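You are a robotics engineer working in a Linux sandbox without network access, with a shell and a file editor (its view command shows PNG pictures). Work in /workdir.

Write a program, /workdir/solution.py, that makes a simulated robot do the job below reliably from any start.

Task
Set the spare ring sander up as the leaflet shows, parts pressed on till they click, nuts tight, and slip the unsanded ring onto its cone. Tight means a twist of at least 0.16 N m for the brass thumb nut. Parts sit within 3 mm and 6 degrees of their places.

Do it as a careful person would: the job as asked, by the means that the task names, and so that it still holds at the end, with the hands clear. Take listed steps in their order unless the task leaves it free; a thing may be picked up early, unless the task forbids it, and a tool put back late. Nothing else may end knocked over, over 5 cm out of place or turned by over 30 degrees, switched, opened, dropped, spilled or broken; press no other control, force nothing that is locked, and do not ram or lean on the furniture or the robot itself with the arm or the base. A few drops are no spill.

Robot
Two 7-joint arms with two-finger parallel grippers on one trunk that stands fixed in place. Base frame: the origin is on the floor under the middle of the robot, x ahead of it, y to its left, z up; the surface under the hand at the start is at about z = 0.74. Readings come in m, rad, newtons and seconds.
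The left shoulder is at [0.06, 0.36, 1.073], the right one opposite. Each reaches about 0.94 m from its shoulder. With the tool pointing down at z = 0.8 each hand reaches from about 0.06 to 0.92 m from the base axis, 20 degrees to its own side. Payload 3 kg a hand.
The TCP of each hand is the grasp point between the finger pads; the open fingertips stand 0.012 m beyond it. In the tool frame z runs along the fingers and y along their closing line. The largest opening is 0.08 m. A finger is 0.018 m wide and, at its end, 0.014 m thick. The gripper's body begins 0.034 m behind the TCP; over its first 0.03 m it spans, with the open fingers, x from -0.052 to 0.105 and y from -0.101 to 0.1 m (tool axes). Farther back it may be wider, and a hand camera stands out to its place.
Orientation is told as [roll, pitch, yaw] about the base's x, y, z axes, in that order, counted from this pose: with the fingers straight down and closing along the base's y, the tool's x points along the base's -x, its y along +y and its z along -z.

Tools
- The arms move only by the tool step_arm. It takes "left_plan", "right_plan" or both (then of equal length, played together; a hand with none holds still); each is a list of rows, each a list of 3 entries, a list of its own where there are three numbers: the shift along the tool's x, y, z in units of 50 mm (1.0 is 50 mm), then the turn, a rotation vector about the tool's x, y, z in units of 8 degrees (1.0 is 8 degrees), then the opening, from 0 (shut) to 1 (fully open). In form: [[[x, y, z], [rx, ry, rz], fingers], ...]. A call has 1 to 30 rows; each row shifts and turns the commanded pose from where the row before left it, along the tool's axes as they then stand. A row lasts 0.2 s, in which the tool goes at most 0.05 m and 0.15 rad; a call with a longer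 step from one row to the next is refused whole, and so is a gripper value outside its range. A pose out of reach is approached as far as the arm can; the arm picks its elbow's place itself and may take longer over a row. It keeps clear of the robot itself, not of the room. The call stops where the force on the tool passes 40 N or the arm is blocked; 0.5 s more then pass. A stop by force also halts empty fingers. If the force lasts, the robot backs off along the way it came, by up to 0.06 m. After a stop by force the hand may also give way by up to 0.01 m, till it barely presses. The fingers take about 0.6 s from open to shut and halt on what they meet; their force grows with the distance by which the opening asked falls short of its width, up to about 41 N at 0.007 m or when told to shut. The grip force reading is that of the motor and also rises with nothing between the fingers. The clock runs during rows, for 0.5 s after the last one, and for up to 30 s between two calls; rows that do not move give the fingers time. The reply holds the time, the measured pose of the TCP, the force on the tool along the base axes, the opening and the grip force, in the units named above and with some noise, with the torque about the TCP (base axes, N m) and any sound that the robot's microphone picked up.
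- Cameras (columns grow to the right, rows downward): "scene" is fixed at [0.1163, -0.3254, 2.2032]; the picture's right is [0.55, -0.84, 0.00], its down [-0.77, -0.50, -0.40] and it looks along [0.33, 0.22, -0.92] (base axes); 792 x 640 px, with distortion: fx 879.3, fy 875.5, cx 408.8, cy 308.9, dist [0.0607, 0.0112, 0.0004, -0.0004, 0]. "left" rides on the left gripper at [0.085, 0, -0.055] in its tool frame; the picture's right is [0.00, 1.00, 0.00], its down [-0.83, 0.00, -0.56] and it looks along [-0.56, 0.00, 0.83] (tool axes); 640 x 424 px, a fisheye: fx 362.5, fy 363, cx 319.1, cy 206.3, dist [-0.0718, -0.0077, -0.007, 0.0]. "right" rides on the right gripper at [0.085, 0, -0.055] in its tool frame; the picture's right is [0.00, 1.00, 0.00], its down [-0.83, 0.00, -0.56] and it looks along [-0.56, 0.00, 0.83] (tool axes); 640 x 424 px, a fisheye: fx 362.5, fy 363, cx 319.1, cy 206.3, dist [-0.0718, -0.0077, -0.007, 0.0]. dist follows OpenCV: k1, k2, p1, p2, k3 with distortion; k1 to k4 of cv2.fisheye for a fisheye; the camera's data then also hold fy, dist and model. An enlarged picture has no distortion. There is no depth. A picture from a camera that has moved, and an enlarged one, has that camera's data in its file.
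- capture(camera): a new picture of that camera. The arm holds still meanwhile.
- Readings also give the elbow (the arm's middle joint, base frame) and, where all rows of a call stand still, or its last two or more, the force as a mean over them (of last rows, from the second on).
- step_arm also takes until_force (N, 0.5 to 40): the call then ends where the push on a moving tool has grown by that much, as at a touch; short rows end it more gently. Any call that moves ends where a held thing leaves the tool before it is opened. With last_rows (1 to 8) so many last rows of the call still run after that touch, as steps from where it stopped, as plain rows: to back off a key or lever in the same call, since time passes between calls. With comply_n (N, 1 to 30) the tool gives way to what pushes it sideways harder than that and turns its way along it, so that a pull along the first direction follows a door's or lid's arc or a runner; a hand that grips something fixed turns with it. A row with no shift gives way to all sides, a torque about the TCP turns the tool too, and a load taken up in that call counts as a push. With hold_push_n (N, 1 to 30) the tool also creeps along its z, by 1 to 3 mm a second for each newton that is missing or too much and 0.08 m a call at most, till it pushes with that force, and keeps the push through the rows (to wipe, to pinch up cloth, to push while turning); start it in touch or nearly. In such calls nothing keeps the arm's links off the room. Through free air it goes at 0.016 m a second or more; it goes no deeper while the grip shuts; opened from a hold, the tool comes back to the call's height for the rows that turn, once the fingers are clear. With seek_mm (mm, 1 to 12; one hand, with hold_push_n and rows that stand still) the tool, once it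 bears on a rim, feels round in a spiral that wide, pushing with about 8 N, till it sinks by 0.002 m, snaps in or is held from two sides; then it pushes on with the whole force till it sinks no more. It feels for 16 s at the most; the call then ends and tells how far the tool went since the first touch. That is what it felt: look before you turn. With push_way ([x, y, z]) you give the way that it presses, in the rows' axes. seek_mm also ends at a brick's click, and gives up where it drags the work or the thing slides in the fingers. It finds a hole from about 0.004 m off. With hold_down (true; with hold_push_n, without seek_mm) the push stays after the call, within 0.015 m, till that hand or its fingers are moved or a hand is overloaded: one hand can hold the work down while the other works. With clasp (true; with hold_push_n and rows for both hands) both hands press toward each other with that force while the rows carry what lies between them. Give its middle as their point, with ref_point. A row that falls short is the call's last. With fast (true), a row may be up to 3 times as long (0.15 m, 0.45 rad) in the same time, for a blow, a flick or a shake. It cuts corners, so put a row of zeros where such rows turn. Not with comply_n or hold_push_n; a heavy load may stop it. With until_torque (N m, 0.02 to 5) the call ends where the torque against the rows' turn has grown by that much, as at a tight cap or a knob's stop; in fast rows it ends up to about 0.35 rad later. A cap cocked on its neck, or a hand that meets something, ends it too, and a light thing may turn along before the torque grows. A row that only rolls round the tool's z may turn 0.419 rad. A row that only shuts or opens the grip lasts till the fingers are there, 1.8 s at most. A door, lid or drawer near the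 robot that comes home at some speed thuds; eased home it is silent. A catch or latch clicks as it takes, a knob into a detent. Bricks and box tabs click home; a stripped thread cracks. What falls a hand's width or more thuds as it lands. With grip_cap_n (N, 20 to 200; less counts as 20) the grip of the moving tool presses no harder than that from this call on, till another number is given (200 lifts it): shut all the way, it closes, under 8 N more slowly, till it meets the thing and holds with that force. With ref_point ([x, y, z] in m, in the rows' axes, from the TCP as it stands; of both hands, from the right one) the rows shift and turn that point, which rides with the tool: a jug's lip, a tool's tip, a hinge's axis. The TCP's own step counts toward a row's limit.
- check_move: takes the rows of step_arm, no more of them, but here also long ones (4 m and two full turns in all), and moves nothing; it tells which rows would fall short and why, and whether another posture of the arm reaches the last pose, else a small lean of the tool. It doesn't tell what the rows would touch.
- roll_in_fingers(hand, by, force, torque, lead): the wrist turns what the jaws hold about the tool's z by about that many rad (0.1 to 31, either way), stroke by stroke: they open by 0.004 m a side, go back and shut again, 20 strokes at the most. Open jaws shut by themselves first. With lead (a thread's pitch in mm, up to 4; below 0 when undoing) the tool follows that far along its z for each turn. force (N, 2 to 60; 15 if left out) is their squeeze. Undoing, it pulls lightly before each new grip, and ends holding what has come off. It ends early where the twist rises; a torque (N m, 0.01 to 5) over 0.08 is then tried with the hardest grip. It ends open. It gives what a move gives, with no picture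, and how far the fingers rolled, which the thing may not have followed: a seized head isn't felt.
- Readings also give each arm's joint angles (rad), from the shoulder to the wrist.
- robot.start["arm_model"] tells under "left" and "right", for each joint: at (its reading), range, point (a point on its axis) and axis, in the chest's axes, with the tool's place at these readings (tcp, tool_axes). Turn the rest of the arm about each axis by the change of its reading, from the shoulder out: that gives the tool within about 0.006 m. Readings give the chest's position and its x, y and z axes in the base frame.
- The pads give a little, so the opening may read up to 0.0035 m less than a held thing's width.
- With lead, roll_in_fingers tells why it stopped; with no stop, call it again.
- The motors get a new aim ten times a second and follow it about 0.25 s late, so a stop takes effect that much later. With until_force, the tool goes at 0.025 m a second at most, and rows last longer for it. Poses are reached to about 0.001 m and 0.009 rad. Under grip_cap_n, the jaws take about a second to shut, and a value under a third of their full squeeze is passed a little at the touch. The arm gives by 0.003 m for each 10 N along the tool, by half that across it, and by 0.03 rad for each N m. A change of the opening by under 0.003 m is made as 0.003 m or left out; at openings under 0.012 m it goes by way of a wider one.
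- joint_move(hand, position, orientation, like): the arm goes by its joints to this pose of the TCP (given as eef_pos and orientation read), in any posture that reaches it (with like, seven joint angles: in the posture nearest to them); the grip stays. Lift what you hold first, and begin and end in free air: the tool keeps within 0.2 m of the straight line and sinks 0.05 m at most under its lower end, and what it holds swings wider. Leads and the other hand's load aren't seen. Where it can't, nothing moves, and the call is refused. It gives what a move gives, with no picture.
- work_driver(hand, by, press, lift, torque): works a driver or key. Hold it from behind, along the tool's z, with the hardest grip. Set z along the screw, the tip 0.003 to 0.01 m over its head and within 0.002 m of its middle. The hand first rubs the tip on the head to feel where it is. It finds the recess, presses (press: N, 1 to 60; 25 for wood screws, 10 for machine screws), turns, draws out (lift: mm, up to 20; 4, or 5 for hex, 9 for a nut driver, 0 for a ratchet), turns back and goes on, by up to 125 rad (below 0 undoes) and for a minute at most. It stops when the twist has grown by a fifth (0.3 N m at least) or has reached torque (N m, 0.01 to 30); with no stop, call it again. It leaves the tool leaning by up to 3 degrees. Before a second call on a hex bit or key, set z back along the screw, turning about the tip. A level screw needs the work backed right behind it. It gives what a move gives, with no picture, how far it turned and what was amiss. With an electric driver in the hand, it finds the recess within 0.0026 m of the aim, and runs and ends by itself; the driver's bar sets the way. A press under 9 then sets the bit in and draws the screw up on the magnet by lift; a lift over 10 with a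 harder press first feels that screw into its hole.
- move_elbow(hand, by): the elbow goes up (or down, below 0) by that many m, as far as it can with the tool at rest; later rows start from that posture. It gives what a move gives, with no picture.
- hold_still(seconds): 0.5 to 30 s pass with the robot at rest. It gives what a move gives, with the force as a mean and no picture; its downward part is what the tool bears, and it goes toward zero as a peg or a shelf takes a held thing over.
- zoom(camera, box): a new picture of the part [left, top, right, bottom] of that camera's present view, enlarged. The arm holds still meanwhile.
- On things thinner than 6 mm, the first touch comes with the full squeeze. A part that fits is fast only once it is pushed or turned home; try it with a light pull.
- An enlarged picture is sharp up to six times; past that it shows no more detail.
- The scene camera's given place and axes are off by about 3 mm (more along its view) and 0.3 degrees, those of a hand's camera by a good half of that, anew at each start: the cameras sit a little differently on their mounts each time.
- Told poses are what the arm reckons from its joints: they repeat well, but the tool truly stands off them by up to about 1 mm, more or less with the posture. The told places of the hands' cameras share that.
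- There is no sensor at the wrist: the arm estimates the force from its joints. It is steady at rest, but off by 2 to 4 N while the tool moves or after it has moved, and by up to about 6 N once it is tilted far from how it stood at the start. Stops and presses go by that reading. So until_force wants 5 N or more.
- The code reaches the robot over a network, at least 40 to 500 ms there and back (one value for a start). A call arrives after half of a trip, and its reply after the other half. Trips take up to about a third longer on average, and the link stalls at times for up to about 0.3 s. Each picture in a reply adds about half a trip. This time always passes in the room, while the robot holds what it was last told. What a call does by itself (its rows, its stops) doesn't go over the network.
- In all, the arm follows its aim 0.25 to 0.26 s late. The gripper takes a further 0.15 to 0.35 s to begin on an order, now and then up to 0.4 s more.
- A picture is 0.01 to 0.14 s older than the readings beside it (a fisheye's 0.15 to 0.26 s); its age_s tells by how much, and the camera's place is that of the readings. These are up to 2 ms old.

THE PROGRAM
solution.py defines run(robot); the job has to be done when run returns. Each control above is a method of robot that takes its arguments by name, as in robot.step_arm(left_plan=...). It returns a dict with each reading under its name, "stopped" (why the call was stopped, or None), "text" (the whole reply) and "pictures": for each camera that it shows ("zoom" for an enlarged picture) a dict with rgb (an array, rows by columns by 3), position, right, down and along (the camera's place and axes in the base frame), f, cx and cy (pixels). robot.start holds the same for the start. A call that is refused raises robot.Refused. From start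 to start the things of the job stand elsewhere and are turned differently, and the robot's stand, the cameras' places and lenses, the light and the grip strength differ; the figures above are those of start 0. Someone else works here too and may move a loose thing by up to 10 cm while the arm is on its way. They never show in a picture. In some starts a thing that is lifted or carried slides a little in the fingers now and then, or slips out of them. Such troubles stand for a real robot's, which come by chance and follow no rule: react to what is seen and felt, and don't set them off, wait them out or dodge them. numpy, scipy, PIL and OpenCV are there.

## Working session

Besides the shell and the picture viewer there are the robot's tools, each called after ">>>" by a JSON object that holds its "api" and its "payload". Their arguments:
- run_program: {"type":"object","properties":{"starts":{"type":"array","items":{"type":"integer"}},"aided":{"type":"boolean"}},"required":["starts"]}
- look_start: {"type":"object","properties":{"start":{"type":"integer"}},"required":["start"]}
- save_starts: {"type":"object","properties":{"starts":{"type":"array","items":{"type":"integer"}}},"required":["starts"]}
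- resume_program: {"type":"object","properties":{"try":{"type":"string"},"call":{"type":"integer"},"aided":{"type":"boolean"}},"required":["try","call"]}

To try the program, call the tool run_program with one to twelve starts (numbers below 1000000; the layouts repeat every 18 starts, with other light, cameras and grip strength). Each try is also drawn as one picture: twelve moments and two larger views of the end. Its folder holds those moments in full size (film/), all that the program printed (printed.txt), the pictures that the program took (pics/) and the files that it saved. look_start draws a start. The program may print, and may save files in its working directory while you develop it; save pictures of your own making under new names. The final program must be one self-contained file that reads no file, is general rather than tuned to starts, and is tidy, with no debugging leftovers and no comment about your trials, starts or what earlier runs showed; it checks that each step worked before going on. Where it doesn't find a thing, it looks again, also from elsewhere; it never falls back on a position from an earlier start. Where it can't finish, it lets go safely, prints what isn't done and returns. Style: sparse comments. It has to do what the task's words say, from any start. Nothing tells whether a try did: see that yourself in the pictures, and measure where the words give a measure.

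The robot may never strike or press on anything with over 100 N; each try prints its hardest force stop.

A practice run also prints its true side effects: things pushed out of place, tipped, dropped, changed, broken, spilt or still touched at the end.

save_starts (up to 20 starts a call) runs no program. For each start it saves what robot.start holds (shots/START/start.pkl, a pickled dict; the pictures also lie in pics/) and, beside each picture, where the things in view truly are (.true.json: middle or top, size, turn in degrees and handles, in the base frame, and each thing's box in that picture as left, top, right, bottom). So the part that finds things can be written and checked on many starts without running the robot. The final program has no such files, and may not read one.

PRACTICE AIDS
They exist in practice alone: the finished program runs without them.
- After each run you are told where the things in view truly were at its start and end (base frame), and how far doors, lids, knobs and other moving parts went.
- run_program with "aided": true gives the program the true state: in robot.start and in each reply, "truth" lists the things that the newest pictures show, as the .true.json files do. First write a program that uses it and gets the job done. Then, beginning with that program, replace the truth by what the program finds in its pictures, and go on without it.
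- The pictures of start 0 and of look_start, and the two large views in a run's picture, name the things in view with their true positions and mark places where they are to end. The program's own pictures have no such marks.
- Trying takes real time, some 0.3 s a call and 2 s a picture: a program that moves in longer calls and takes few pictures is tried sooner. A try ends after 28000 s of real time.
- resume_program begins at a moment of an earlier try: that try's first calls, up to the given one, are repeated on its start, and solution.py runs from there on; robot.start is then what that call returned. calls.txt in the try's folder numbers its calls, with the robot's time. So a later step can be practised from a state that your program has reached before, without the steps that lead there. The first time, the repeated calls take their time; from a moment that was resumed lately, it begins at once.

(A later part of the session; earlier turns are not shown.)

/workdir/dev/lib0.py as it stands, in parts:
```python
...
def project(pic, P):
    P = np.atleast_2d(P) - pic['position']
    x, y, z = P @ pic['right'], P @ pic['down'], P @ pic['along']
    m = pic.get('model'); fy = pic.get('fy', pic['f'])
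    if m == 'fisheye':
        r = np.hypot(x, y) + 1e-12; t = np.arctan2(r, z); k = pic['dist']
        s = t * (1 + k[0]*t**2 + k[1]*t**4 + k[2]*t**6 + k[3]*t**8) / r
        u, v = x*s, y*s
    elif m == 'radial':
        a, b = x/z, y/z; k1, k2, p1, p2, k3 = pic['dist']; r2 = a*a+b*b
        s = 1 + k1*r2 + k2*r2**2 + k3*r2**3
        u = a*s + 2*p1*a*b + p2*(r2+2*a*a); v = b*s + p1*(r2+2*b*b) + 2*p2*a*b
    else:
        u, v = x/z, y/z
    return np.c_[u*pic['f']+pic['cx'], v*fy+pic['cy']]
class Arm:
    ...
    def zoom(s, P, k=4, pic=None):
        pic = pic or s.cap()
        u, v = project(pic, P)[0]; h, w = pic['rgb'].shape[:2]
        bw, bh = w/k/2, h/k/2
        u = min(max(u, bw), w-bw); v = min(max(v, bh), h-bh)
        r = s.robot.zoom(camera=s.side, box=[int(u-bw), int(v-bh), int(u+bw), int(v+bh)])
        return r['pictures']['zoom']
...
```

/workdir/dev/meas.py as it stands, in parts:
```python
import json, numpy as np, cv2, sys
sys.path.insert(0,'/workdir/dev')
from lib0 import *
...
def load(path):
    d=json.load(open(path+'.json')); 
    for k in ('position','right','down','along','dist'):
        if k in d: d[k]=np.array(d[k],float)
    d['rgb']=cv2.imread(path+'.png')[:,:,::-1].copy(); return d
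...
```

View /tmp/m.png

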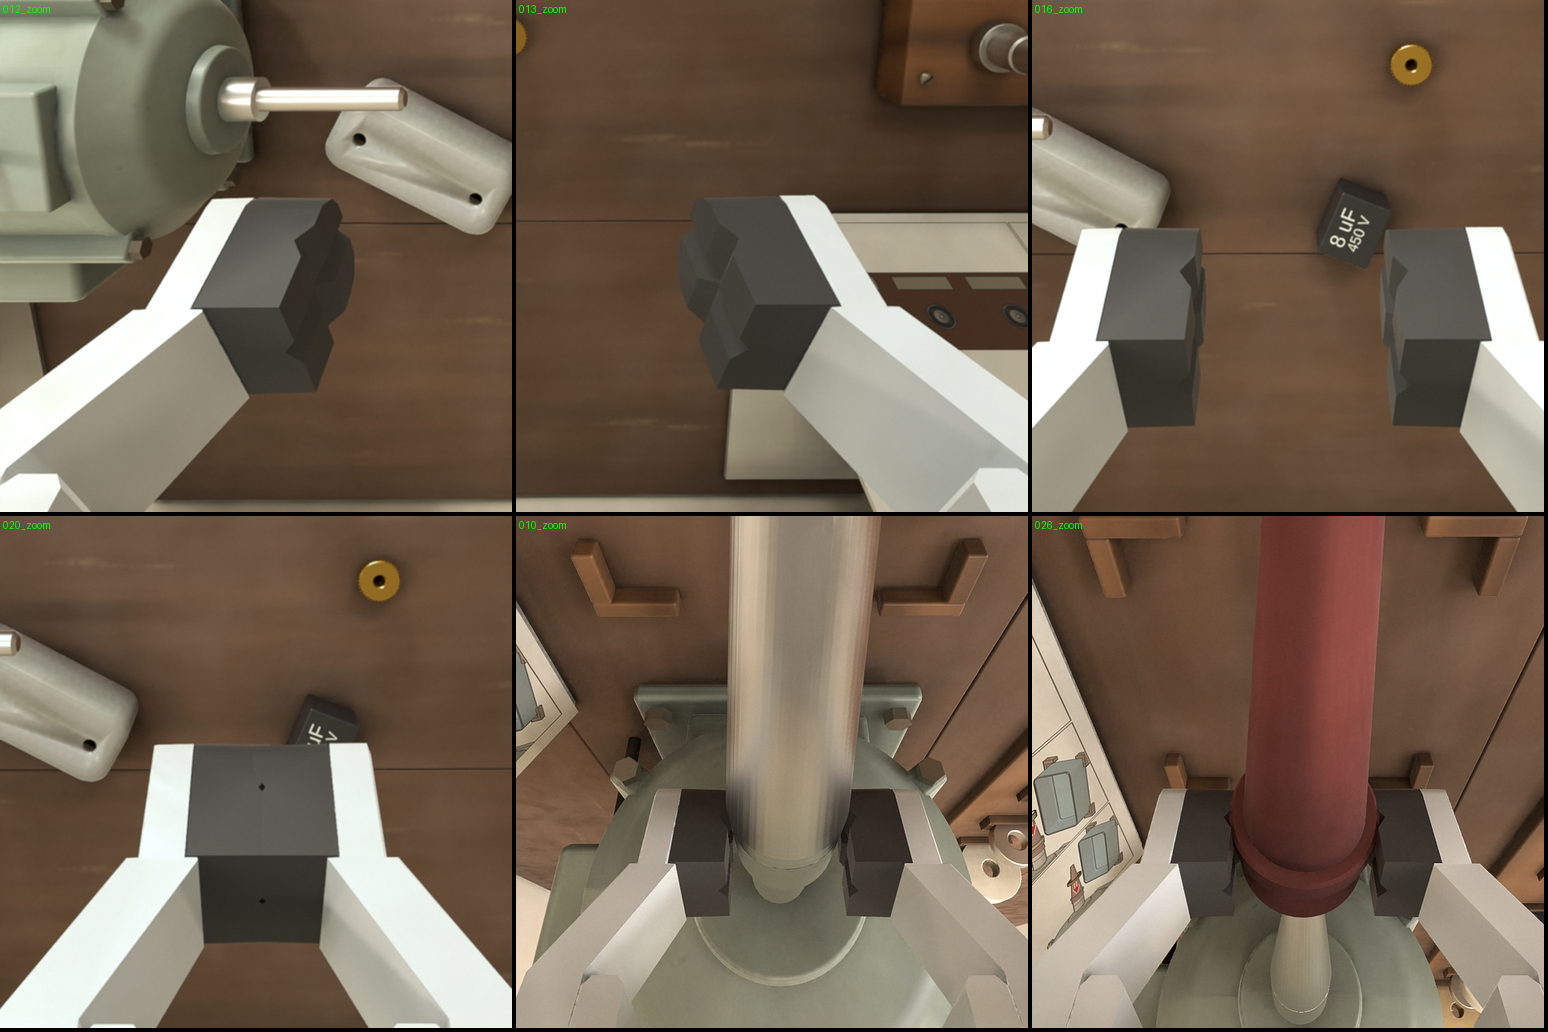

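```bash
mkdir -p /workdir/src && cd /workdir && cat > src/a_core.py <<'EOF'
"""Sets the spare ring sander up as its leaflet shows and slips the unsanded ring onto the cone."""
import cv2
import numpy as np
from scipy.spatial.transform import Rotation

MM = 0.001
DEG = np.pi / 180
X, Y, Z = np.eye(3)
DOWN = np.diag([-1.0, 1.0, -1.0])
RANDOM = np.random.default_rng(0)


# ---------------------------------------------------------------- poses

def turn(vector):
    return Rotation.from_rotvec(np.array(vector, float)).as_matrix()


def turn_of(matrix):
    return Rotation.from_matrix(np.array(matrix[..., :3, :3])).as_rotvec()


def pose(point=(0, 0, 0), axes=np.eye(3)):
    point, axes = np.asarray(point, float), np.asarray(axes, float)
    out = np.zeros(np.broadcast_shapes(point.shape[:-1], axes.shape[:-2]) + (4, 4))
    out[..., :3, :3], out[..., :3, 3], out[..., 3, 3] = axes, point, 1
    return out


def shifted(frame, by):
    return pose(by) @ frame


def nudge(six):
    return pose(six[:3], turn(six[3:6]))


def apply(frame, points):
    return points @ np.swapaxes(frame[..., :3, :3], -1, -2) + frame[..., None, :3, 3]


def unit(vector):
    return vector / (np.linalg.norm(vector, axis=-1, keepdims=True) + 1e-12)


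def swing(start, end):
    """The shortest rotation vector that takes one direction to another."""
    axis = np.cross(start, end)
    return unit(axis) * np.arctan2(np.linalg.norm(axis, axis=-1), (start * end).sum(-1))[..., None]


inverse = np.linalg.inv
length = np.linalg.norm


# ---------------------------------------------------------------- shapes

class Shape:
    """A profile of (radius, height) corners swept round a core rectangle, all in mm.

    With no core it is a turned part. Corners listed in `soft` show no edge."""

    def __init__(self, profile, core=(0, 0), at=(0, 0, 0), axes=np.eye(3), soft=(), seen=True):
        self.profile = np.array(profile, float) * MM
        self.core = np.array(core, float) * MM
        self.frame = pose(np.array(at, float) * MM, axes)
        self.soft, self.seen = soft, seen
        self.inner = self.profile[:, 0] <= -self.core.min()
        radius, (low, high) = self.profile[:, 0].max(), np.sort(self.profile[:, 1])[[0, -1]]
        self.middle = apply(self.frame, np.array([[0, 0, (low + high) / 2]]))[0]
        self.size = np.hypot(length(self.core) + radius, (high - low) / 2)

    def distance(self, points):
        local = (points - self.frame[:3, 3]) @ self.frame[:3, :3]
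        off = np.abs(local[..., :2]) - self.core
        radius = np.hypot(*np.moveaxis(np.maximum(off, 0), -1, 0)) + np.minimum(off.max(-1), 0)
        height = local[..., 2]
        nearest, inside = np.full(height.shape, np.inf), np.zeros(height.shape, bool)
        for k, (r, h) in enumerate(self.profile):
            if self.inner[k] and self.inner[k - 1]:
                continue
            dr, dh = self.profile[k - 1] - (r, h)
            a, b = radius - r, height - h
            along = np.clip((a * dr + b * dh) / (dr * dr + dh * dh), 0, 1)
            nearest = np.minimum(nearest, (a - along * dr) ** 2 + (b - along * dh) ** 2)
            if dh:
                inside ^= ((b >= 0) != (b >= dh)) & (a < b * dr / dh)
        return np.where(inside, -1, 1) * np.sqrt(nearest)

    def outline(self, radius, step):
        """Points of the core's rim and their outward normals, about `step` apart at that radius."""
        bases, normals = [], []
        corners = self.core * [(1, 1), (-1, 1), (-1, -1), (1, -1)]
        for k in range(4):
            count = int(np.ceil(max(radius, 0) * np.pi / 2 / step))
            angle = (k + (np.arange(count) + 0.5) / max(count, 1)) * np.pi / 2
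            side = corners[(k + 1) % 4] - corners[k]
            share = (np.arange(n := int(np.ceil(length(side) / step))) + 0.5) / max(n, 1)
            angle = np.r_[angle, np.full(n, (k + 1) * np.pi / 2)]
            bases.append(corners[k] + np.r_[np.zeros(count), share][:, None] * side)
            normals.append(np.c_[np.cos(angle), np.sin(angle)])
        return np.vstack(bases), np.vstack(normals)

    def ring(self, radius, height, step):
        bases, normals = self.outline(radius, step)
        points = np.c_[bases + radius * normals, np.full(len(bases), height)]
        return points, np.c_[-normals[:, 1], normals[:, 0], np.zeros(len(bases))]

    def skin(self, step):
        points = []
        for k in range(len(self.profile)):
            if not (self.inner[k] and self.inner[k - 1]):
                count = int(np.ceil(length(self.profile[k] - self.profile[k - 1]) / step))
                for radius, height in np.linspace(self.profile[k], self.profile[k - 1], count, endpoint=False):
                    if radius >= 0 and radius + self.core.max() > 0:
                        points.append(self.ring(radius, height, step)[0])
        return apply(self.frame, np.vstack(points))

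    def edges(self, eye, step):
        """Points and tangents of the creases, and of the contours seen from `eye`."""
        eye = (eye - self.frame[:3, 3]) @ self.frame[:3, :3]
        found = [self.ring(r, h, step) for k, (r, h) in enumerate(self.profile)
                 if not self.inner[k] and k not in self.soft]
        bases, normals = self.outline(1, 0.06) if not self.core.any() else self.outline(0.01, 0.001)
        for k in range(len(self.profile)):
            (r0, h0), (r1, h1) = self.profile[k - 1], self.profile[k]
            if h0 == h1 or self.inner[k] or self.inner[k - 1]:
                continue
            if r0 == r1 == 0:
                rims = [(corner, np.zeros(2)) for corner in self.core * [(1, 1), (-1, 1), (-1, -1), (1, -1)]]
            else:
                facing = (h1 - h0) * ((normals * (bases - eye[:2])).sum(1) + r0) - (r1 - r0) * (h0 - eye[2])
                rims = []
                for i in np.flatnonzero(facing * np.roll(facing, 1) < 0):
                    share = facing[i] / (facing[i] - facing[i - 1])
                    rims.append((bases[i], unit(normals[i] + share * (normals[i - 1] - normals[i]))))
            for base, normal in rims:
                found.append(line(np.r_[base + r0 * normal, h0], np.r_[base + r1 * normal, h1], step))
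        points, tangents = (np.vstack(each) for each in zip(*found))
        return apply(self.frame, points), tangents @ self.frame[:3, :3].T


def line(start, end, step):
    count = int(round(length(end - start) / step))
    share = (np.arange(count)[:, None] + 0.5) / max(count, 1)
    return start + share * (end - start), np.tile(unit(end - start), (count, 1))


def block(low, high, **more):
    low, high = np.array(low, float), np.array(high, float)
    x, y, z = (high - low) / 2
    return Shape([(-500, -z), (0, -z), (0, z), (-500, z)], (x, y), (low + high) / 2, **more)


def distance(shapes, frame, points, within=0.03):
    """Distance of points from shapes that stand at `frame`; beyond `within` it is not worked out."""
    local = (points - frame[:3, 3]) @ frame[:3, :3]
    out = np.full(points.shape[:-1], within)
    for shape in shapes:
        near = ((local - shape.middle) ** 2).sum(-1) < (shape.size + within) ** 2
        if near.any():
            out[near] = np.minimum(out[near], shape.distance(local[near]))
    return out
EOF
cat > src/c_vision.py <<'EOF'


# ---------------------------------------------------------------- pictures

CAMERA = pose((0.085, 0, -0.055), np.c_[Y, (-0.8267, 0, -0.5627), (-0.5627, 0, 0.8267)])
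RAY_STEPS = np.geomspace(0.0006, 0.2, 34)


class Picture:
    def __init__(self, data):
        self.rgb = np.asarray(data['rgb'], np.float32)
        self.told = pose(data['position'], Rotation.from_matrix(
            np.c_[data['right'], data['down'], data['along']]).as_matrix())
        self.focal = np.array([data['f'], data.get('fy', data['f'])])
        self.centre = np.array([data['cx'], data['cy']])
        self.fisheye = data['dist'] if data.get('model') == 'fisheye' else None
        self.frame = self.told
        self.hiders = []

    def project(self, points):
        """Pixels of points given in the camera's axes."""
        flat, depth = points[..., :2], points[..., 2:]
        if self.fisheye is None:
            return flat / np.maximum(depth, 1e-4) * self.focal + self.centre
        angle = np.arctan2(length(flat, axis=-1, keepdims=True), depth)
        angle = np.minimum(angle, 1.2)
        bent = angle * (1 + sum(k * angle ** (2 * i + 2) for i, k in enumerate(self.fisheye)))
        return unit(flat) * bent * self.focal + self.centre

    def pixels(self, points):
        return self.project(apply(inverse(self.frame), points))

    def holds(self, pixels, margin=3):
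        return ((pixels > margin) & (pixels < np.array(self.rgb.shape[1::-1]) - 1 - margin)).all(-1)

    def colours(self, pixels, image=None):
        pixels = pixels.astype(np.float32)
        return cv2.remap(self.rgb if image is None else image, pixels[..., 0], pixels[..., 1],
                         cv2.INTER_LINEAR, borderMode=cv2.BORDER_REPLICATE)


def in_view(points, eye, solids, margin):
    """Which points no solid hides from `eye`."""
    rays = points[:, None] + unit(eye - points)[:, None] * RAY_STEPS[:, None]
    before = RAY_STEPS < length(eye - points, axis=1)[:, None]
    clear = np.ones(len(points), bool)
    for shapes, frame in solids:
        blocked = distance(shapes, frame, rays, 0.002) < np.minimum(margin, 0.1 * RAY_STEPS - 0.0002)
        clear &= ~(blocked & before).any(1)
    return clear


class Sight:
    """A solid in a picture; `place` gives its frame and the camera's from the unknowns of a fit."""

    def __init__(self, picture, shapes, place, hiders=(), step=1.5 * MM):
        self.picture, self.shapes, self.place, self.step = picture, shapes, place, step
        self.hiders = [*hiders, *picture.hiders]

    def edges(self, frame, camera):
        eye = (inverse(frame) @ camera)[:3, 3]
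        found = [shape.edges(eye, self.step) for shape in self.shapes if shape.seen]
        points, tangents = (np.vstack(each) for each in zip(*found))
        keep = self.picture.holds(self.picture.project(apply(inverse(camera) @ frame, points)))
        keep[keep] = in_view(points[keep], eye, [(self.shapes, np.eye(4))], -0.00015)
        keep[keep] = in_view(apply(frame, points[keep]), camera[:3, 3], self.hiders, 0.001)
        return points[keep], tangents[keep]

    def measure(self, unknowns, spread):
        """For each edge point: its motion per unknown, and the offsets (m) and strengths of edges near it."""
        def pixels(points, values):
            frame, camera = self.place(values)
            return self.picture.project(apply(inverse(camera) @ frame, points))

        frame, camera = self.place(unknowns)
        points, tangents = self.edges(frame, camera)
        if not len(points):
            return np.zeros((0, len(unknowns))), np.zeros((0, 6)), np.zeros((0, 6)), np.zeros(0)
        at = pixels(points, unknowns)
        along = unit(pixels(points + 1e-4 * tangents, unknowns) - at)
        across = along[:, ::-1] * (1, -1)
        pixel = length(apply(frame, points) - camera[:3, 3], axis=1) / self.picture.focal[0]
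        motion = np.zeros((len(points), len(unknowns)))
        for k in np.flatnonzero(spread):
            moved = pixels(points, unknowns + 1e-5 * (np.arange(len(unknowns)) == k)) - at
            motion[:, k] = (moved * across).sum(1) * pixel / 1e-5
        reach = int(np.clip(2.5 * np.median(length(motion * spread, axis=1) / pixel), 12, 200))
        steps = np.arange(-reach, reach + 1)
        strips = sum(self.picture.colours((at + side * along)[:, None] + steps[:, None] * across[:, None])
                     for side in (-3, -1.5, 0, 1.5, 3)) / 5
        strips = cv2.GaussianBlur(np.sqrt(strips + 8) * 16, (7, 1), 1.0)
        change = (strips[:, 2:] - strips[:, :-2]) / 2
        grey = change.mean(2)
        slope = np.sqrt(grey ** 2 + 3 * ((change - grey[..., None]) ** 2).sum(2))
        before, here, after = slope[:, :-2], slope[:, 1:-1], slope[:, 2:]
        peaks = np.where((here > before) & (here >= after), here ** 2 / (here ** 2 + 4), 0)
        offsets = steps[2:-2] + 0.5 * (after - before) / np.maximum(2 * here - before - after, 1e-6)
        best = np.argsort(-peaks * (1 - 0.3 * np.abs(steps[2:-2]) / reach), axis=1)[:, :6]
        offsets, peaks = (np.take_along_axis(each, best, 1) for each in (offsets, peaks))
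        return motion, np.clip(offsets, -reach, reach) * pixel[:, None], peaks, pixel


def fit(sights, sigma, rounds=3):
    """The unknowns that lay the solids' edges on those of the pictures, and the share of edges met."""
    sigma = np.array(sigma, float)
    free = sigma > 0
    unknowns, spread = np.zeros(len(sigma)), sigma
    for stage in range(rounds + 2):
        motion, offsets, strengths, pixel = (
            np.concatenate(each) for each in zip(*(sight.measure(unknowns, spread) for sight in sights)))
        if len(motion) < 12:
            return unknowns, 0.0
        wander = np.median(length(motion * spread, axis=1))
        step = np.zeros(len(sigma))
        if stage < rounds:
            some = np.linspace(0, len(motion) - 1, min(len(motion), 250)).astype(int)
            for narrow in (1, 0.4):
                slack = np.maximum(0.2 * wander * narrow, pixel[some])[:, None]
                trials = step + np.r_[np.zeros((1, len(sigma))), RANDOM.normal(size=(900, len(sigma)))] * spread * narrow
                miss = ((trials @ motion[some].T)[..., None] - offsets[some]).astype(np.float32) / slack
                met = (strengths[some] / (1 + miss * miss)).max(2).mean(1)
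                odd = (((unknowns + trials)[:, free] / sigma[free]) ** 2).sum(1)
                step = trials[np.argmax(met - 0.004 * odd)]
        slack = np.maximum(0.12 * MM, 1.2 * pixel)
        for loose in np.geomspace(max(1, 0.2 * wander / np.median(slack)), 1, 5):
            miss = offsets - (motion @ step)[:, None]
            trust = strengths / (1 + (miss / (loose * slack[:, None])) ** 2) ** 2
            pick = trust.argmax(1)[:, None]
            miss, trust = (np.take_along_axis(each, pick, 1)[:, 0] for each in (miss, trust))
            weight = trust / (loose * slack) ** 2 * min(1, 40 * len(sights) / len(miss))
            rows = motion[:, free]
            step[free] += np.linalg.solve(rows.T * weight @ rows + np.diag(sigma[free] ** -2.0),
                                          rows.T @ (weight * miss) - (unknowns + step)[free] / sigma[free] ** 2)
        unknowns, spread = unknowns + step, spread * 0.4
    miss = (offsets - (motion @ step)[:, None]) / np.maximum(0.35 * MM, 1.5 * pixel)[:, None]
    return unknowns, float((strengths * (np.abs(miss) < 1)).max(1).mean())


def locate(pictures, shapes, frame, sigma, axes=np.eye(3), hiders=(), step=1.5 * MM, rounds=3):
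    """Fits a solid near `frame`; sigma gives its freedom in mm and degrees along and about `axes`."""
    about = pose(frame[:3, 3], axes)
    rest = inverse(about) @ frame

    def sight(picture):
        return Sight(picture, shapes, lambda six: (about @ nudge(six) @ rest, picture.frame), hiders, step)

    six, share = fit([sight(picture) for picture in pictures], np.array(sigma) * np.repeat([MM, DEG], 3), rounds)
    return about @ nudge(six) @ rest, share
EOF
python - <<'EOF'
import json,glob
for f in sorted(glob.glob('/workdir/runs/004_start0/pics/*zoom.json')):
    d=json.load(open(f)); import numpy as np
    p=np.array(d['position']); a=np.array(d['along'])+np.array(d['right'])*(320-d['cx'])/d['f']+np.array(d['down'])*(320-d['cy'])/d['f']
    print(f.split('/')[-1][:3],np.round(p,3),np.round(a/np.linalg.norm(a),2),round(d['f']),np.round(p+a*(0.76-p[2])/a[2],3), end=' | ')
    print()
print(d)
EOF
```

```text
003 [0.62  0.05  1.066] [ 0.56 -0.   -0.83] 1017 [0.828 0.05  0.76 ] | 
006 [0.663 0.05  1.094] [ 0.34 -0.   -0.94] 1017 [0.785 0.049 0.76 ] | 
008 [0.732 0.162 1.066] [-0.   -0.56 -0.83] 1017 [ 0.732 -0.044  0.76 ] | 
011 [ 0.747 -0.058  1.075] [-0.09  0.55 -0.83] 1017 [0.712 0.15  0.76 ] | 
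013 [ 0.747 -0.056  1.075] [-0.09  0.55 -0.83] 1595 [0.712 0.151 0.76 ] | 
016 [0.733 0.315 1.018] [-0.   -0.56 -0.83] 1595 [0.733 0.14  0.76 ] | 
018 [0.732 0.378 0.916] [ 0.   -0.9  -0.44] 1595 [0.733 0.059 0.76 ] | 
021 [0.562 0.487 0.9  ] [ 0.   -0.7  -0.72] 1595 [0.562 0.351 0.76 ] | 
023 [0.563 0.428 0.901] [-0.   -0.7  -0.71] 2151 [0.562 0.29  0.76 ] | 
025 [0.562 0.362 0.901] [ 0.   -0.7  -0.72] 1595 [0.562 0.225 0.76 ] | 
028 [0.562 0.303 0.901] [ 0.   -0.7  -0.72] 2151 [0.562 0.166 0.76 ] | 
030 [0.563 0.237 0.902] [ 0.   -0.7  -0.72] 2151 [0.563 0.099 0.76 ] | 
033 [0.451 0.32  0.93 ] [ 0.56 -0.   -0.83] 1017 [0.566 0.32  0.76 ] | 
035 [0.45  0.2   0.931] [ 0.56 -0.   -0.83] 1017 [0.566 0.199 0.76 ] | 
037 [0.451 0.106 0.931] [ 0.56 -0.   -0.83] 2151 [0.566 0.105 0.76 ] | 
040 [0.563 0.163 0.902] [ 0.    0.7  -0.72] 2151 [0.563 0.3   0.76 ] | 
042 [ 0.563 -0.029  0.901] [ 0.    0.69 -0.72] 2151 [0.563 0.107 0.76 ] | 
046 [ 0.627 -0.     1.06 ] [-0.47  0.51 -0.72] 2151 [0.43  0.212 0.76 ] | 
049 [0.72  0.389 0.902] [ 0.55 -0.   -0.83] 1595 [0.815 0.389 0.76 ] | 
051 [0.595 0.421 0.859] [ 0.76  0.   -0.65] 2388 [0.709 0.421 0.76 ] | 
054 [0.667 0.296 0.985] [ 0.49 -0.29 -0.83] 1312 [0.8   0.218 0.76 ] | 
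058 [ 0.575 -0.05   1.05 ] [ 0.56 -0.   -0.83] 2151 [ 0.771 -0.051  0.76 ] | 
060 [ 0.732 -0.185  1.019] [ 0.    0.56 -0.83] 2151 [ 0.732 -0.012  0.76 ] | 
063 [ 0.609 -0.15   1.012] [ 0.41  0.   -0.91] 713 [ 0.722 -0.15   0.76 ] | 
065 [ 0.561 -0.026  0.961] [ 0. -0. -1.] 899 [ 0.562 -0.026  0.76 ] | 
068 [ 0.562 -0.181  0.96 ] [ 0. -0. -1.] 899 [ 0.562 -0.181  0.76 ] | 
070 [ 0.56 -0.3   0.96] [ 0. -0. -1.] 1595 [ 0.56 -0.3   0.76] | 
073 [ 0.562 -0.407  0.896] [-0.    0.69 -0.72] 2151 [ 0.561 -0.276  0.76 ] | 
075 [ 0.563 -0.462  0.896] [-0.01  0.69 -0.72] 2151 [ 0.562 -0.331  0.76 ] | 
079 [0.562 0.007 0.897] [ 0.   -0.7  -0.72] 2151 [ 0.562 -0.125  0.76 ] | 
081 [ 0.557 -0.034  1.063] [ 0.1  -0.66 -0.74] 838 [ 0.597 -0.306  0.76 ] | 
{'position': [0.5572, -0.0344, 1.0631], 'right': [0.9848, 0.1719, -0.0236], 'down': [0.1429, -0.7262, 0.6725], 'along': [0.0985, -0.6656, -0.7398], 'f': 838.2, 'cx': 321.5, 'cy': 322.1, 'age_s': 0.191}
```

```bash
cd /workdir && cat > src/b_models.py <<'EOF'


# ---------------------------------------------------------------- the kit

def tube(outer, bore, width, bevel=0.0):
    z = width / 2
    return Shape([(bore, -z), (outer, -z), (outer, z), (bore, z)])


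ALONG_Y = turn(-X * np.pi / 2)
ALONG_X = turn(Y * np.pi / 2)
SHAPES = {
 'flange': [tube(16.5, 6.2, 10)],
 'drum': [tube(26.5, 6.2, 20)],
 'felt': [tube(23.5, 6.2, 14)],
 'collar': [tube(13, 6.2, 14)],
 'clamp': [tube(14, 11.15, 9)],
 'ring': [tube(11, 9.75, 12)],
 'taper': [Shape([(8, -67.5), (10.9, -67.5), (10.9, -37.5), (1.5, 67.5), (0, 67.5), (0, -45), (8, -45)], soft=(2,))],
 'cone': [Shape([(11.3, -55), (12.75, -55), (12.2, -42), (13.5, -42), (13.5, -37), (11.25, -37), (2.75, 55), (0, 55), (0, 45), (2, 45)])],
 'nut': [Shape([(3.2, -8), (7, -8), (7, -1), (11.5, -1), (11.5, 8), (3.2, 8)])],
 'capacitor': [block((-20, -13, -16), (20, 13, 16))],
 'cover': [Shape([(-500, -21), (12, -21), (12, 21), (-500, 21)], (42, 11.5)),
           *(Shape([(3.9, 20.9), (4, 20.9), (4, 21), (3.9, 21)], at=(x, 0, 0), soft=(0, 1, 3)) for x in (-36.5, 36.5))],
 'pan': [Shape([(-500, -18), (12, -18), (12, 18), (9, 18), (9, -15), (-500, -15)], (58, 43))],
}
MOTOR = [
    Shape([(0, -95), (27, -95), (27, -88), (65, -60), (65, 60), (27, 88), (27, 95), (0, 95)], at=(0, 0, 88), axes=ALONG_Y),
    block((-25, -56, 140), (25, 56, 162)),
    Shape([(0, 162), (2.5, 162), (2.5, 168), (0, 168)], (13.7, 20.5)),
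    *(Shape([(0, 162), (3, 162), (3, 217), (0, 217)], at=(0, y, 0)) for y in (-36.5, 36.5)),
    Shape([(0, 95), (10.8, 95), (10.8, 111), (5.9, 111), (5.9, 179.7), (3.9, 181.7), (0, 181.7)], at=(0, 0, 88), axes=ALONG_Y),
    Shape([(0, -123), (7.85, -123), (7.85, -95), (0, -95)], at=(0, 0, 88), axes=ALONG_Y),
    block((-55, -75, 0), (55, 75, 8)),
    block((55, -25, 60), (88, 25, 110)),
]
EOF
cat > dev/tool.py <<'EOF'
import sys, json, glob, os, time, pickle
import numpy as np, cv2
np.set_printoptions(precision=2, suppress=True, linewidth=170)
def build(parts='abcdefgh'):
    return ''.join(open(f).read() for f in sorted(glob.glob('/workdir/src/?_*.py')) if os.path.basename(f)[0] in parts)
open('/workdir/dev/sol.py','w').write(build())
sys.path.insert(0,'/workdir/dev')
from sol import *
def load(path, eye=None):
    if '*' in path: path=sorted(glob.glob(path))[0][:-4]
    d=json.load(open(path+'.json')); d['rgb']=cv2.imread(path+'.png')[:,:,::-1].copy()
    p=Picture(d); p.name=path.split('/')[-1]
    if eye is not None: p.frame=p.told@nudge(np.array(eye))
    return p
def draw(p, solids, im=None, col=(0,255,0), step=0.0008, hide=True):
    im=np.clip(p.rgb,0,255).astype(np.uint8).copy() if im is None else im
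    for sh,T in solids:
        pts,_=Sight(p,sh,None,[s for s in solids if s[0] is not sh] if hide else [],step).edges(T,p.frame)
        for u in p.pixels(apply(T,pts)): im[int(round(u[1])),int(round(u[0]))]=col
    return im
def sheet(ims, cols, out='/tmp/m.png', scale=1):
    ims=[cv2.resize(i,None,fx=scale,fy=scale,interpolation=cv2.INTER_AREA) if scale!=1 else i for i in ims]
    h=max(i.shape[0] for i in ims)+3; w=max(i.shape[1] for i in ims)+3
    W=np.zeros((h*((len(ims)+cols-1)//cols),w*cols,3),np.uint8)
    for k,i in enumerate(ims): W[k//cols*h:k//cols*h+i.shape[0],k%cols*w:k%cols*w+i.shape[1]]=i
    cv2.imwrite(out,W[:,:,::-1])
def crop(p,im,c,r,size=480):
    u=p.pixels(np.array([c]))[0]; k=r*p.focal[0]/length(c-p.frame[:3,3])
    M=np.array([[size/2/k,0,size/2-u[0]*size/2/k],[0,size/2/k,size/2-u[1]*size/2/k]])
    return cv2.warpAffine(im,M,(size,size),flags=cv2.INTER_LINEAR)
EYE4=[0.0005,-0.0023,0.0007,0.0047,-0.0014,-0.0005]
def p4(n): return load(f'/workdir/runs/004_start0/pics/{n:03d}_zoom', EYE4 if n<56 else None)
EOF
cat > dev/t1.py <<'EOF'
from tool import *
ims=[]
for name,ns,c in (('drum',(21,33),(.562,.355,.7745)),('flange',(23,33,40),(.562,.295,.7645)),('felt',(25,35),(.562,.23,.7715)),('collar',(30,37,42),(.562,.105,.761))):
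    ps=[p4(n) for n in ns]; t=time.time()
    T,q=locate(ps,SHAPES[name],pose(np.array(c)+[.002,-.002,.001],ALONG_Y),[3,3,2,2,0,2])
    print(name,(T[:3,3]-c)*1000,turn_of(T@inverse(pose(axes=ALONG_Y)))/DEG,q,time.time()-t)
    for p in ps: ims.append(crop(p,draw(p,[(SHAPES[name],T)]),T[:3,3],SHAPES[name][0].size*1.15,400))
sheet(ims,4)
EOF
cd dev && python t1.py
```

```text
drum [ 0.09 -1.58 -0.09] [-0.04  0.    0.37] 0.7288202047348022 0.18529248237609863
flange [ 0.51 -0.76  0.69] [-0.6   0.   -1.28] 0.629227340221405 0.18281197547912598
felt [ 0.41 -0.85 -0.43] [-0.31  0.    0.54] 0.7509152889251709 0.1597459316253662
collar [ 0.97 -0.73 -1.02] [0.41 0.   1.7 ] 0.6414496302604675 0.17107701301574707
```

View /tmp/m.png

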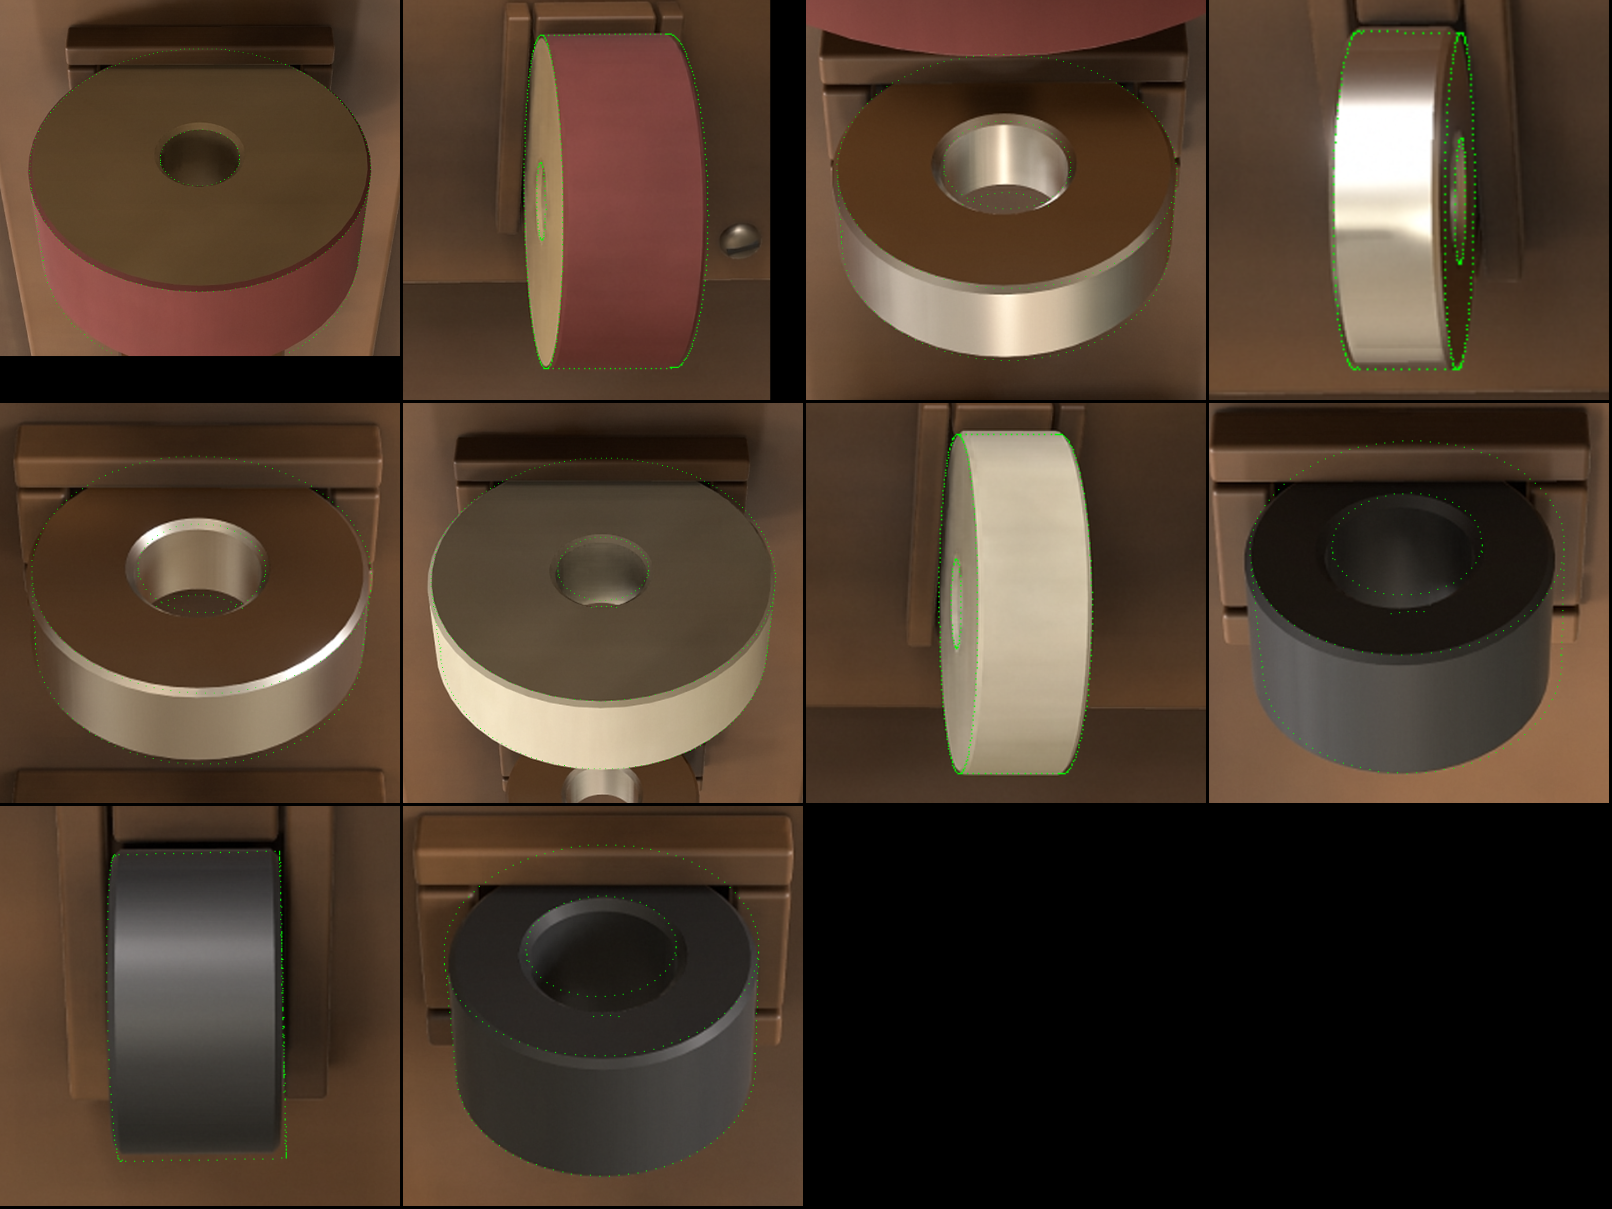

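```bash
cd /workdir && python - <<'EOF'
s=open('src/c_vision.py').read()
s=s.replace("""        keep[keep] = in_view(apply(frame, points[keep]), camera[:3, 3], self.hiders, 0.001)
""","""        keep[keep] = in_view(apply(frame, points[keep]), camera[:3, 3], self.hiders, 0.001)
        self.keep = keep  #DEV
""")
open('src/c_vision.py','w').write(s)
s=open('src/a_core.py').read()
s=s.replace('''def line(start''','''class Lines:
    """Straight edges (mm) of something whose body is not modelled."""
    seen, size, middle = True, 0, np.full(3, np.inf)

    def __init__(self, ends):
        self.ends = np.array(ends, float) * MM

    def edges(self, eye, step):
        return tuple(np.vstack(each) for each in zip(*(line(*ends, step) for ends in self.ends)))


def line(start''')
open('src/a_core.py','w').write(s)
EOF
cat >> dev/tool.py <<'EOF'
def refine(make, dims, dsig, groups, iters=8, slacks=(0.6,0.4,0.3,0.2,0.15,0.12,0.1,0.1), step=1e-3):
    """groups: list of dict(sigma, sights=lambda dims->[Sight]); shared dims"""
    dims=np.array(dims,float); d0=dims.copy(); dsig=np.array(dsig,float); nd=len(dims)
    for g in groups:
        g['sigma']=np.array(g['sigma'],float)
        if 'x' not in g: g['x'],g['q']=fit(g['sights'](dims),g['sigma'])
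    for it in range(iters):
        sl=slacks[min(it,len(slacks)-1)]*MM
        n=nd+sum(len(g['x']) for g in groups); H=np.zeros((n,n)); b=np.zeros(n); o=nd; res=[]
        for g in groups:
            m=len(g['x']); idx=np.r_[np.arange(nd),o+np.arange(m)]
            pert=[g['sights'](dims+1e-4*np.eye(nd)[k]) if dsig[k]>0 else None for k in range(nd)]
            for j,s in enumerate(g['sights'](dims)):
                J,off,st,px=s.measure(g['x'],g['sigma']*0.01)
                if len(J)==0: continue
                fr,cam=s.place(g['x']); eye=(inverse(fr)@cam)[:3,3]
                def E(shapes):
                    f=[sh.edges(eye,s.step) for sh in shapes if sh.seen]
                    return [np.vstack(e) for e in zip(*f)]
                P,Tn=E(s.shapes); pr=lambda P: s.picture.project(apply(inverse(cam)@fr,P))
                at=pr(P[s.keep]); al=unit(pr((P+1e-4*Tn)[s.keep])-at); ac=al[:,::-1]*(1,-1)
                Jd=np.zeros((len(J),nd))
                for k in range(nd):
                    if pert[k] is None: continue
                    P2=E(pert[k][j].shapes)[0]
                    if len(P2)==len(P): Jd[:,k]=np.clip(((pr(P2[s.keep])-at)*ac).sum(1)*px/1e-4,-0.004,0.004)
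                sk=np.maximum(sl,px)[:,None]
                tr=st/(1+(off/sk)**2)**2; pick=tr.argmax(1); r=off[np.arange(len(J)),pick]; w=tr.max(1)/(0.3*MM)**2
                A=np.c_[Jd,J]; H[np.ix_(idx,idx)]+=A.T*w@A; b[idx]+=A.T@(w*r); res.append((st*(np.abs(off)<np.maximum(0.2*MM,1.2*px)[:,None])).max(1))
            o+=m
        sg=np.maximum(np.r_[dsig,np.concatenate([g['sigma'] for g in groups])],1e-9); cur=np.r_[dims-d0,np.concatenate([g['x'] for g in groups])]
        d=np.linalg.solve(H+np.diag(sg**-2.),b-cur/sg**2); dims=dims+d[:nd]; o=nd
        for g in groups: g['x']=g['x']+d[o:o+len(g['x'])]; o+=len(g['x'])
    print('dims',np.round(dims,2).tolist(),'met',np.concatenate(res).mean().round(3))
    return dims
def solid_groups(make, items, sigma, hiders=()):
    gs=[]
    for ps,T in items:
        def sights(d,ps=ps,T=T):
            ab=pose(T[:3,3]); rest=inverse(ab)@T
            return [Sight(p,make(d),(lambda x,p=p:(ab@nudge(x)@rest,p.frame)),hiders,1e-3) for p in ps]
        gs.append(dict(sigma=np.array(sigma)*np.repeat([MM,DEG],3),sights=sights,ps=ps))
    return gs
def show_groups(gs,dims,size=400,k=1.1,r=None,c=None):
    ims=[]
    for g in gs:
        for s in g['sights'](dims):
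            T,cam=s.place(g['x']); p=s.picture; old=p.frame; p.frame=cam
            im=np.clip(p.rgb,0,255).astype(np.uint8).copy(); s.step=0.0006
            for u in p.pixels(apply(T,s.edges(T,cam)[0])): im[int(round(u[1])),int(round(u[0]))]=(0,255,0)
            ims.append(im if size is None else crop(p,im,T[:3,3] if c is None else apply(T,np.array([c]))[0],r or s.shapes[0].size*k,size)); p.frame=old
    return ims
EOF
cat > dev/t2.py <<'EOF'
from tool import *
import re
def finger(d,g):
    w,zt,zb,yb,yo,yo2,yl,wb,zl,wt,yb2=d; out=[]
    for s in (1,-1):
        h=g*500
        for a,b in (((wt,2,zt),(wt,yo-.5,zt)),((w,2,zb),(w,yb2-.5,zb)),((wt,yb,zt-.5),(w,yb2,zb+.5)),((wt,yo,zt-.7),(w,yo2,zb+.7)),((-wb,2,zl),(-wb,yl-.5,zl))):
            out.append([(a[0],s*(h+a[1]),a[2]),(b[0],s*(h+b[1]),b[2])])
    return [Lines(out)]
gs=[]
for run in sorted(glob.glob('/workdir/runs/010_start*')):
    zs=sorted(glob.glob(run+'/pics/*zoom.png'))
    ops=[float(x) for x in re.findall(r'open (\S+)',open(run+'/printed.txt').read())]
    for a in (0,1):
        ps=[load(z[:-4]) for z in zs[4*a:4*a+4]]; g=[ops[3*a]]*2+ops[3*a+1:3*a+3]
        def sights(d,ps=ps,g=g):
            return [Sight(p,finger(d,gg),lambda x:(np.eye(4),CAMERA@nudge(x)),step=0.0007) for p,gg in zip(ps,g)]
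        gs.append(dict(sigma=[.0013]*3+[.003]*3,sights=sights))
d=[8.8,12.1,-5.3,9.5,14.3,14.5,8.8,8.8,-5.3,8.8,9.7]
d=refine(None,d,[1,1e-3,1,1,1,1,1,1,1,1,1],gs,iters=8,slacks=(0.8,0.5,0.3,0.2,0.1))
for g in gs: del g['x']
d=refine(None,d,[1,1e-3,1,1,1,1,1,1,1,1,1],gs,iters=8,slacks=(0.3,0.2,0.1))
A=np.array([g['x'] for g in gs]); t=np.array([(CAMERA@nudge(x)@inverse(CAMERA))[:3,3] for x in A])
print('mean',A.mean(0)*1000,'sd',A.std(0)*1000,'tcp shift mean',t.mean(0)*1000,t.std(0)*1000,[round(g['q'],2) for g in gs])
sheet(show_groups([gs[0],gs[5]],d,None),4,scale=0.65)
p=json.load(open('/workdir/start0/pics/000_left.json')); print(p)
EOF
cd dev && python t2.py
```

```text
dims [8.55, 12.1, -5.28, 9.47, 14.25, 14.4, 8.8, 9.09, -5.31, 8.5, 9.46] met 0.559
dims [8.46, 12.1, -5.3, 9.47, 14.26, 14.42, 8.8, 9.34, -5.25, 8.44, 9.47] met 0.577
mean [ 0.02 -0.18  0.21  0.12  0.11  0.41] sd [0.75 1.   1.26 0.64 0.91 1.08] tcp shift mean [0.03 0.01 0.29] [1.14 0.77 1.18] [0.57, 0.62, 0.58, 0.65, 0.62, 0.64, 0.57, 0.62, 0.6, 0.6, 0.61, 0.59, 0.61, 0.65, 0.59, 0.64, 0.64, 0.59, 0.61, 0.65, 0.6, 0.57, 0.61, 0.6]
{'position': [0.5436, 0.2522, 1.1364], 'right': [-0.0028, 1.0, -0.0018], 'down': [0.8267, 0.0033, 0.5626], 'along': [0.5626, 0.0001, -0.8267], 'f': 362.5, 'cx': 319.1, 'cy': 206.3, 'fy': 363.0, 'dist': [-0.0718, -0.0077, -0.007, 0.0], 'model': 'fisheye', 'age_s': 0.165}
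```

View /tmp/m.png

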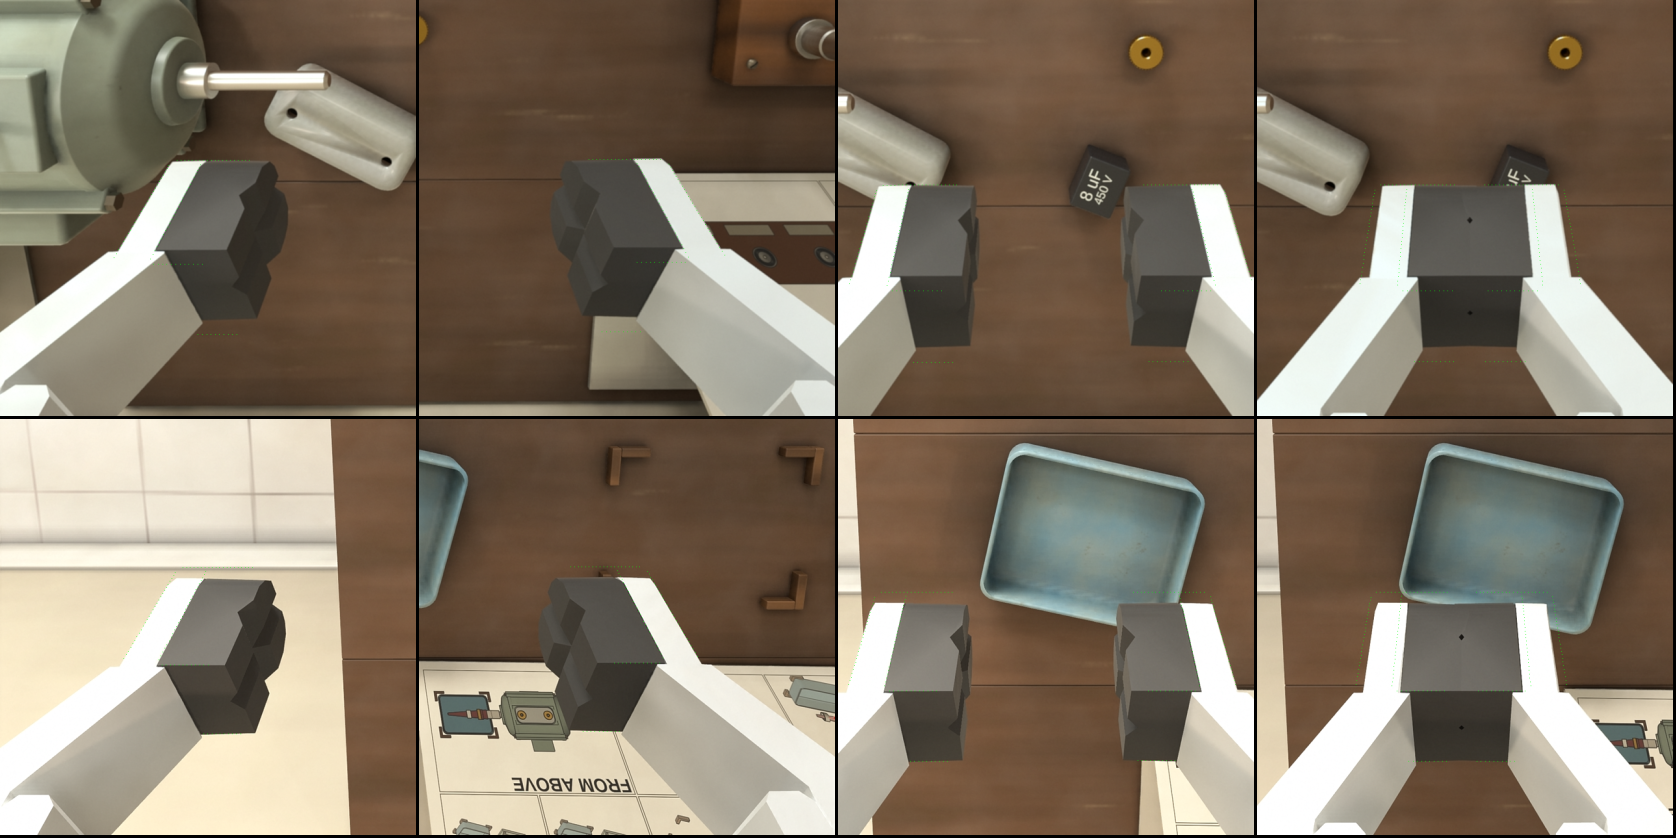

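```bash
cd /workdir/dev && cat > t3.py <<'EOF'
from tool import *
for i in range(6):
    s=pickle.load(open(f'/workdir/shots/{i}/start.pkl','rb'))
    for a in ('left','right'):
        T=pose(s[a+'_eef_pos'],Rotation.from_euler('xyz',s[a+'_orientation']).as_matrix()@DOWN)
        D=inverse(CAMERA)@inverse(T)@Picture(s['pictures'][a]).told
        print(i,a,D[:3,3]*1000,turn_of(D)*1000,end=' | ')
    print()
p=load('/workdir/runs/010_start18/pics/020_zoom')
def back(u,v,ax,val):
    d=CAMERA[:3,:3]@np.r_[(np.array([u,v])-p.centre)/p.focal,1]; o=CAMERA[:3,3]; return (o+d*(val-o[ax])/d[ax])*1000
for uv in ((244,286),(416,286),(193,287),(460,286),(231,425),(424,425),(175,427),(480,427)): print(uv,back(*uv,0,0.0088))
for uv in ((255,533),(402,533)): print(uv,back(*uv,0,-0.0088))
EOF
python t3.py
```

```text
0 left [-0.13  0.58  0.39] [ 0.08 -1.03 -1.66] | 0 right [-0.1  -0.03  0.22] [-0.04 -0.23 -1.77] | 
1 left [-0.5   0.17 -0.25] [-0.56  0.37 -0.83] | 1 right [ 0.31 -0.47 -0.2 ] [ 0.28 -0.26 -0.65] | 
2 left [0.41 0.32 0.02] [-0.62 -0.36  1.07] | 2 right [0.07 0.08 0.06] [ 0.72 -0.51  1.96] | 
3 left [ 0.3   0.09 -0.3 ] [ 0.89 -1.09 -1.1 ] | 3 right [-0.2  -0.03  0.22] [ 1.36 -0.82 -1.79] | 
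4 left [-0.03  0.44  0.06] [ 1.08  0.26 -0.47] | 4 right [ 0.08 -0.32  0.3 ] [ 0.78 -1.54 -0.53] | 
5 left [-0.4   0.58  0.39] [-0.58  0.69 -1.43] | 5 right [ 0.27 -0.33  0.14] [ 1.17 -1.01 -0.33] | 
(244, 286) [ 8.8  -7.51 10.1 ]
(416, 286) [ 8.8   9.48 10.1 ]
(193, 287) [  8.8  -12.53   9.98]
(460, 286) [ 8.8  13.83 10.1 ]
(231, 425) [ 8.8  -7.65 -5.06]
(424, 425) [ 8.8   8.94 -5.06]
(175, 427) [  8.8  -12.44  -5.25]
(480, 427) [ 8.8  13.73 -5.25]
(255, 533) [-8.8  -6.25 -4.99]
(402, 533) [-8.8   7.88 -4.99]
```

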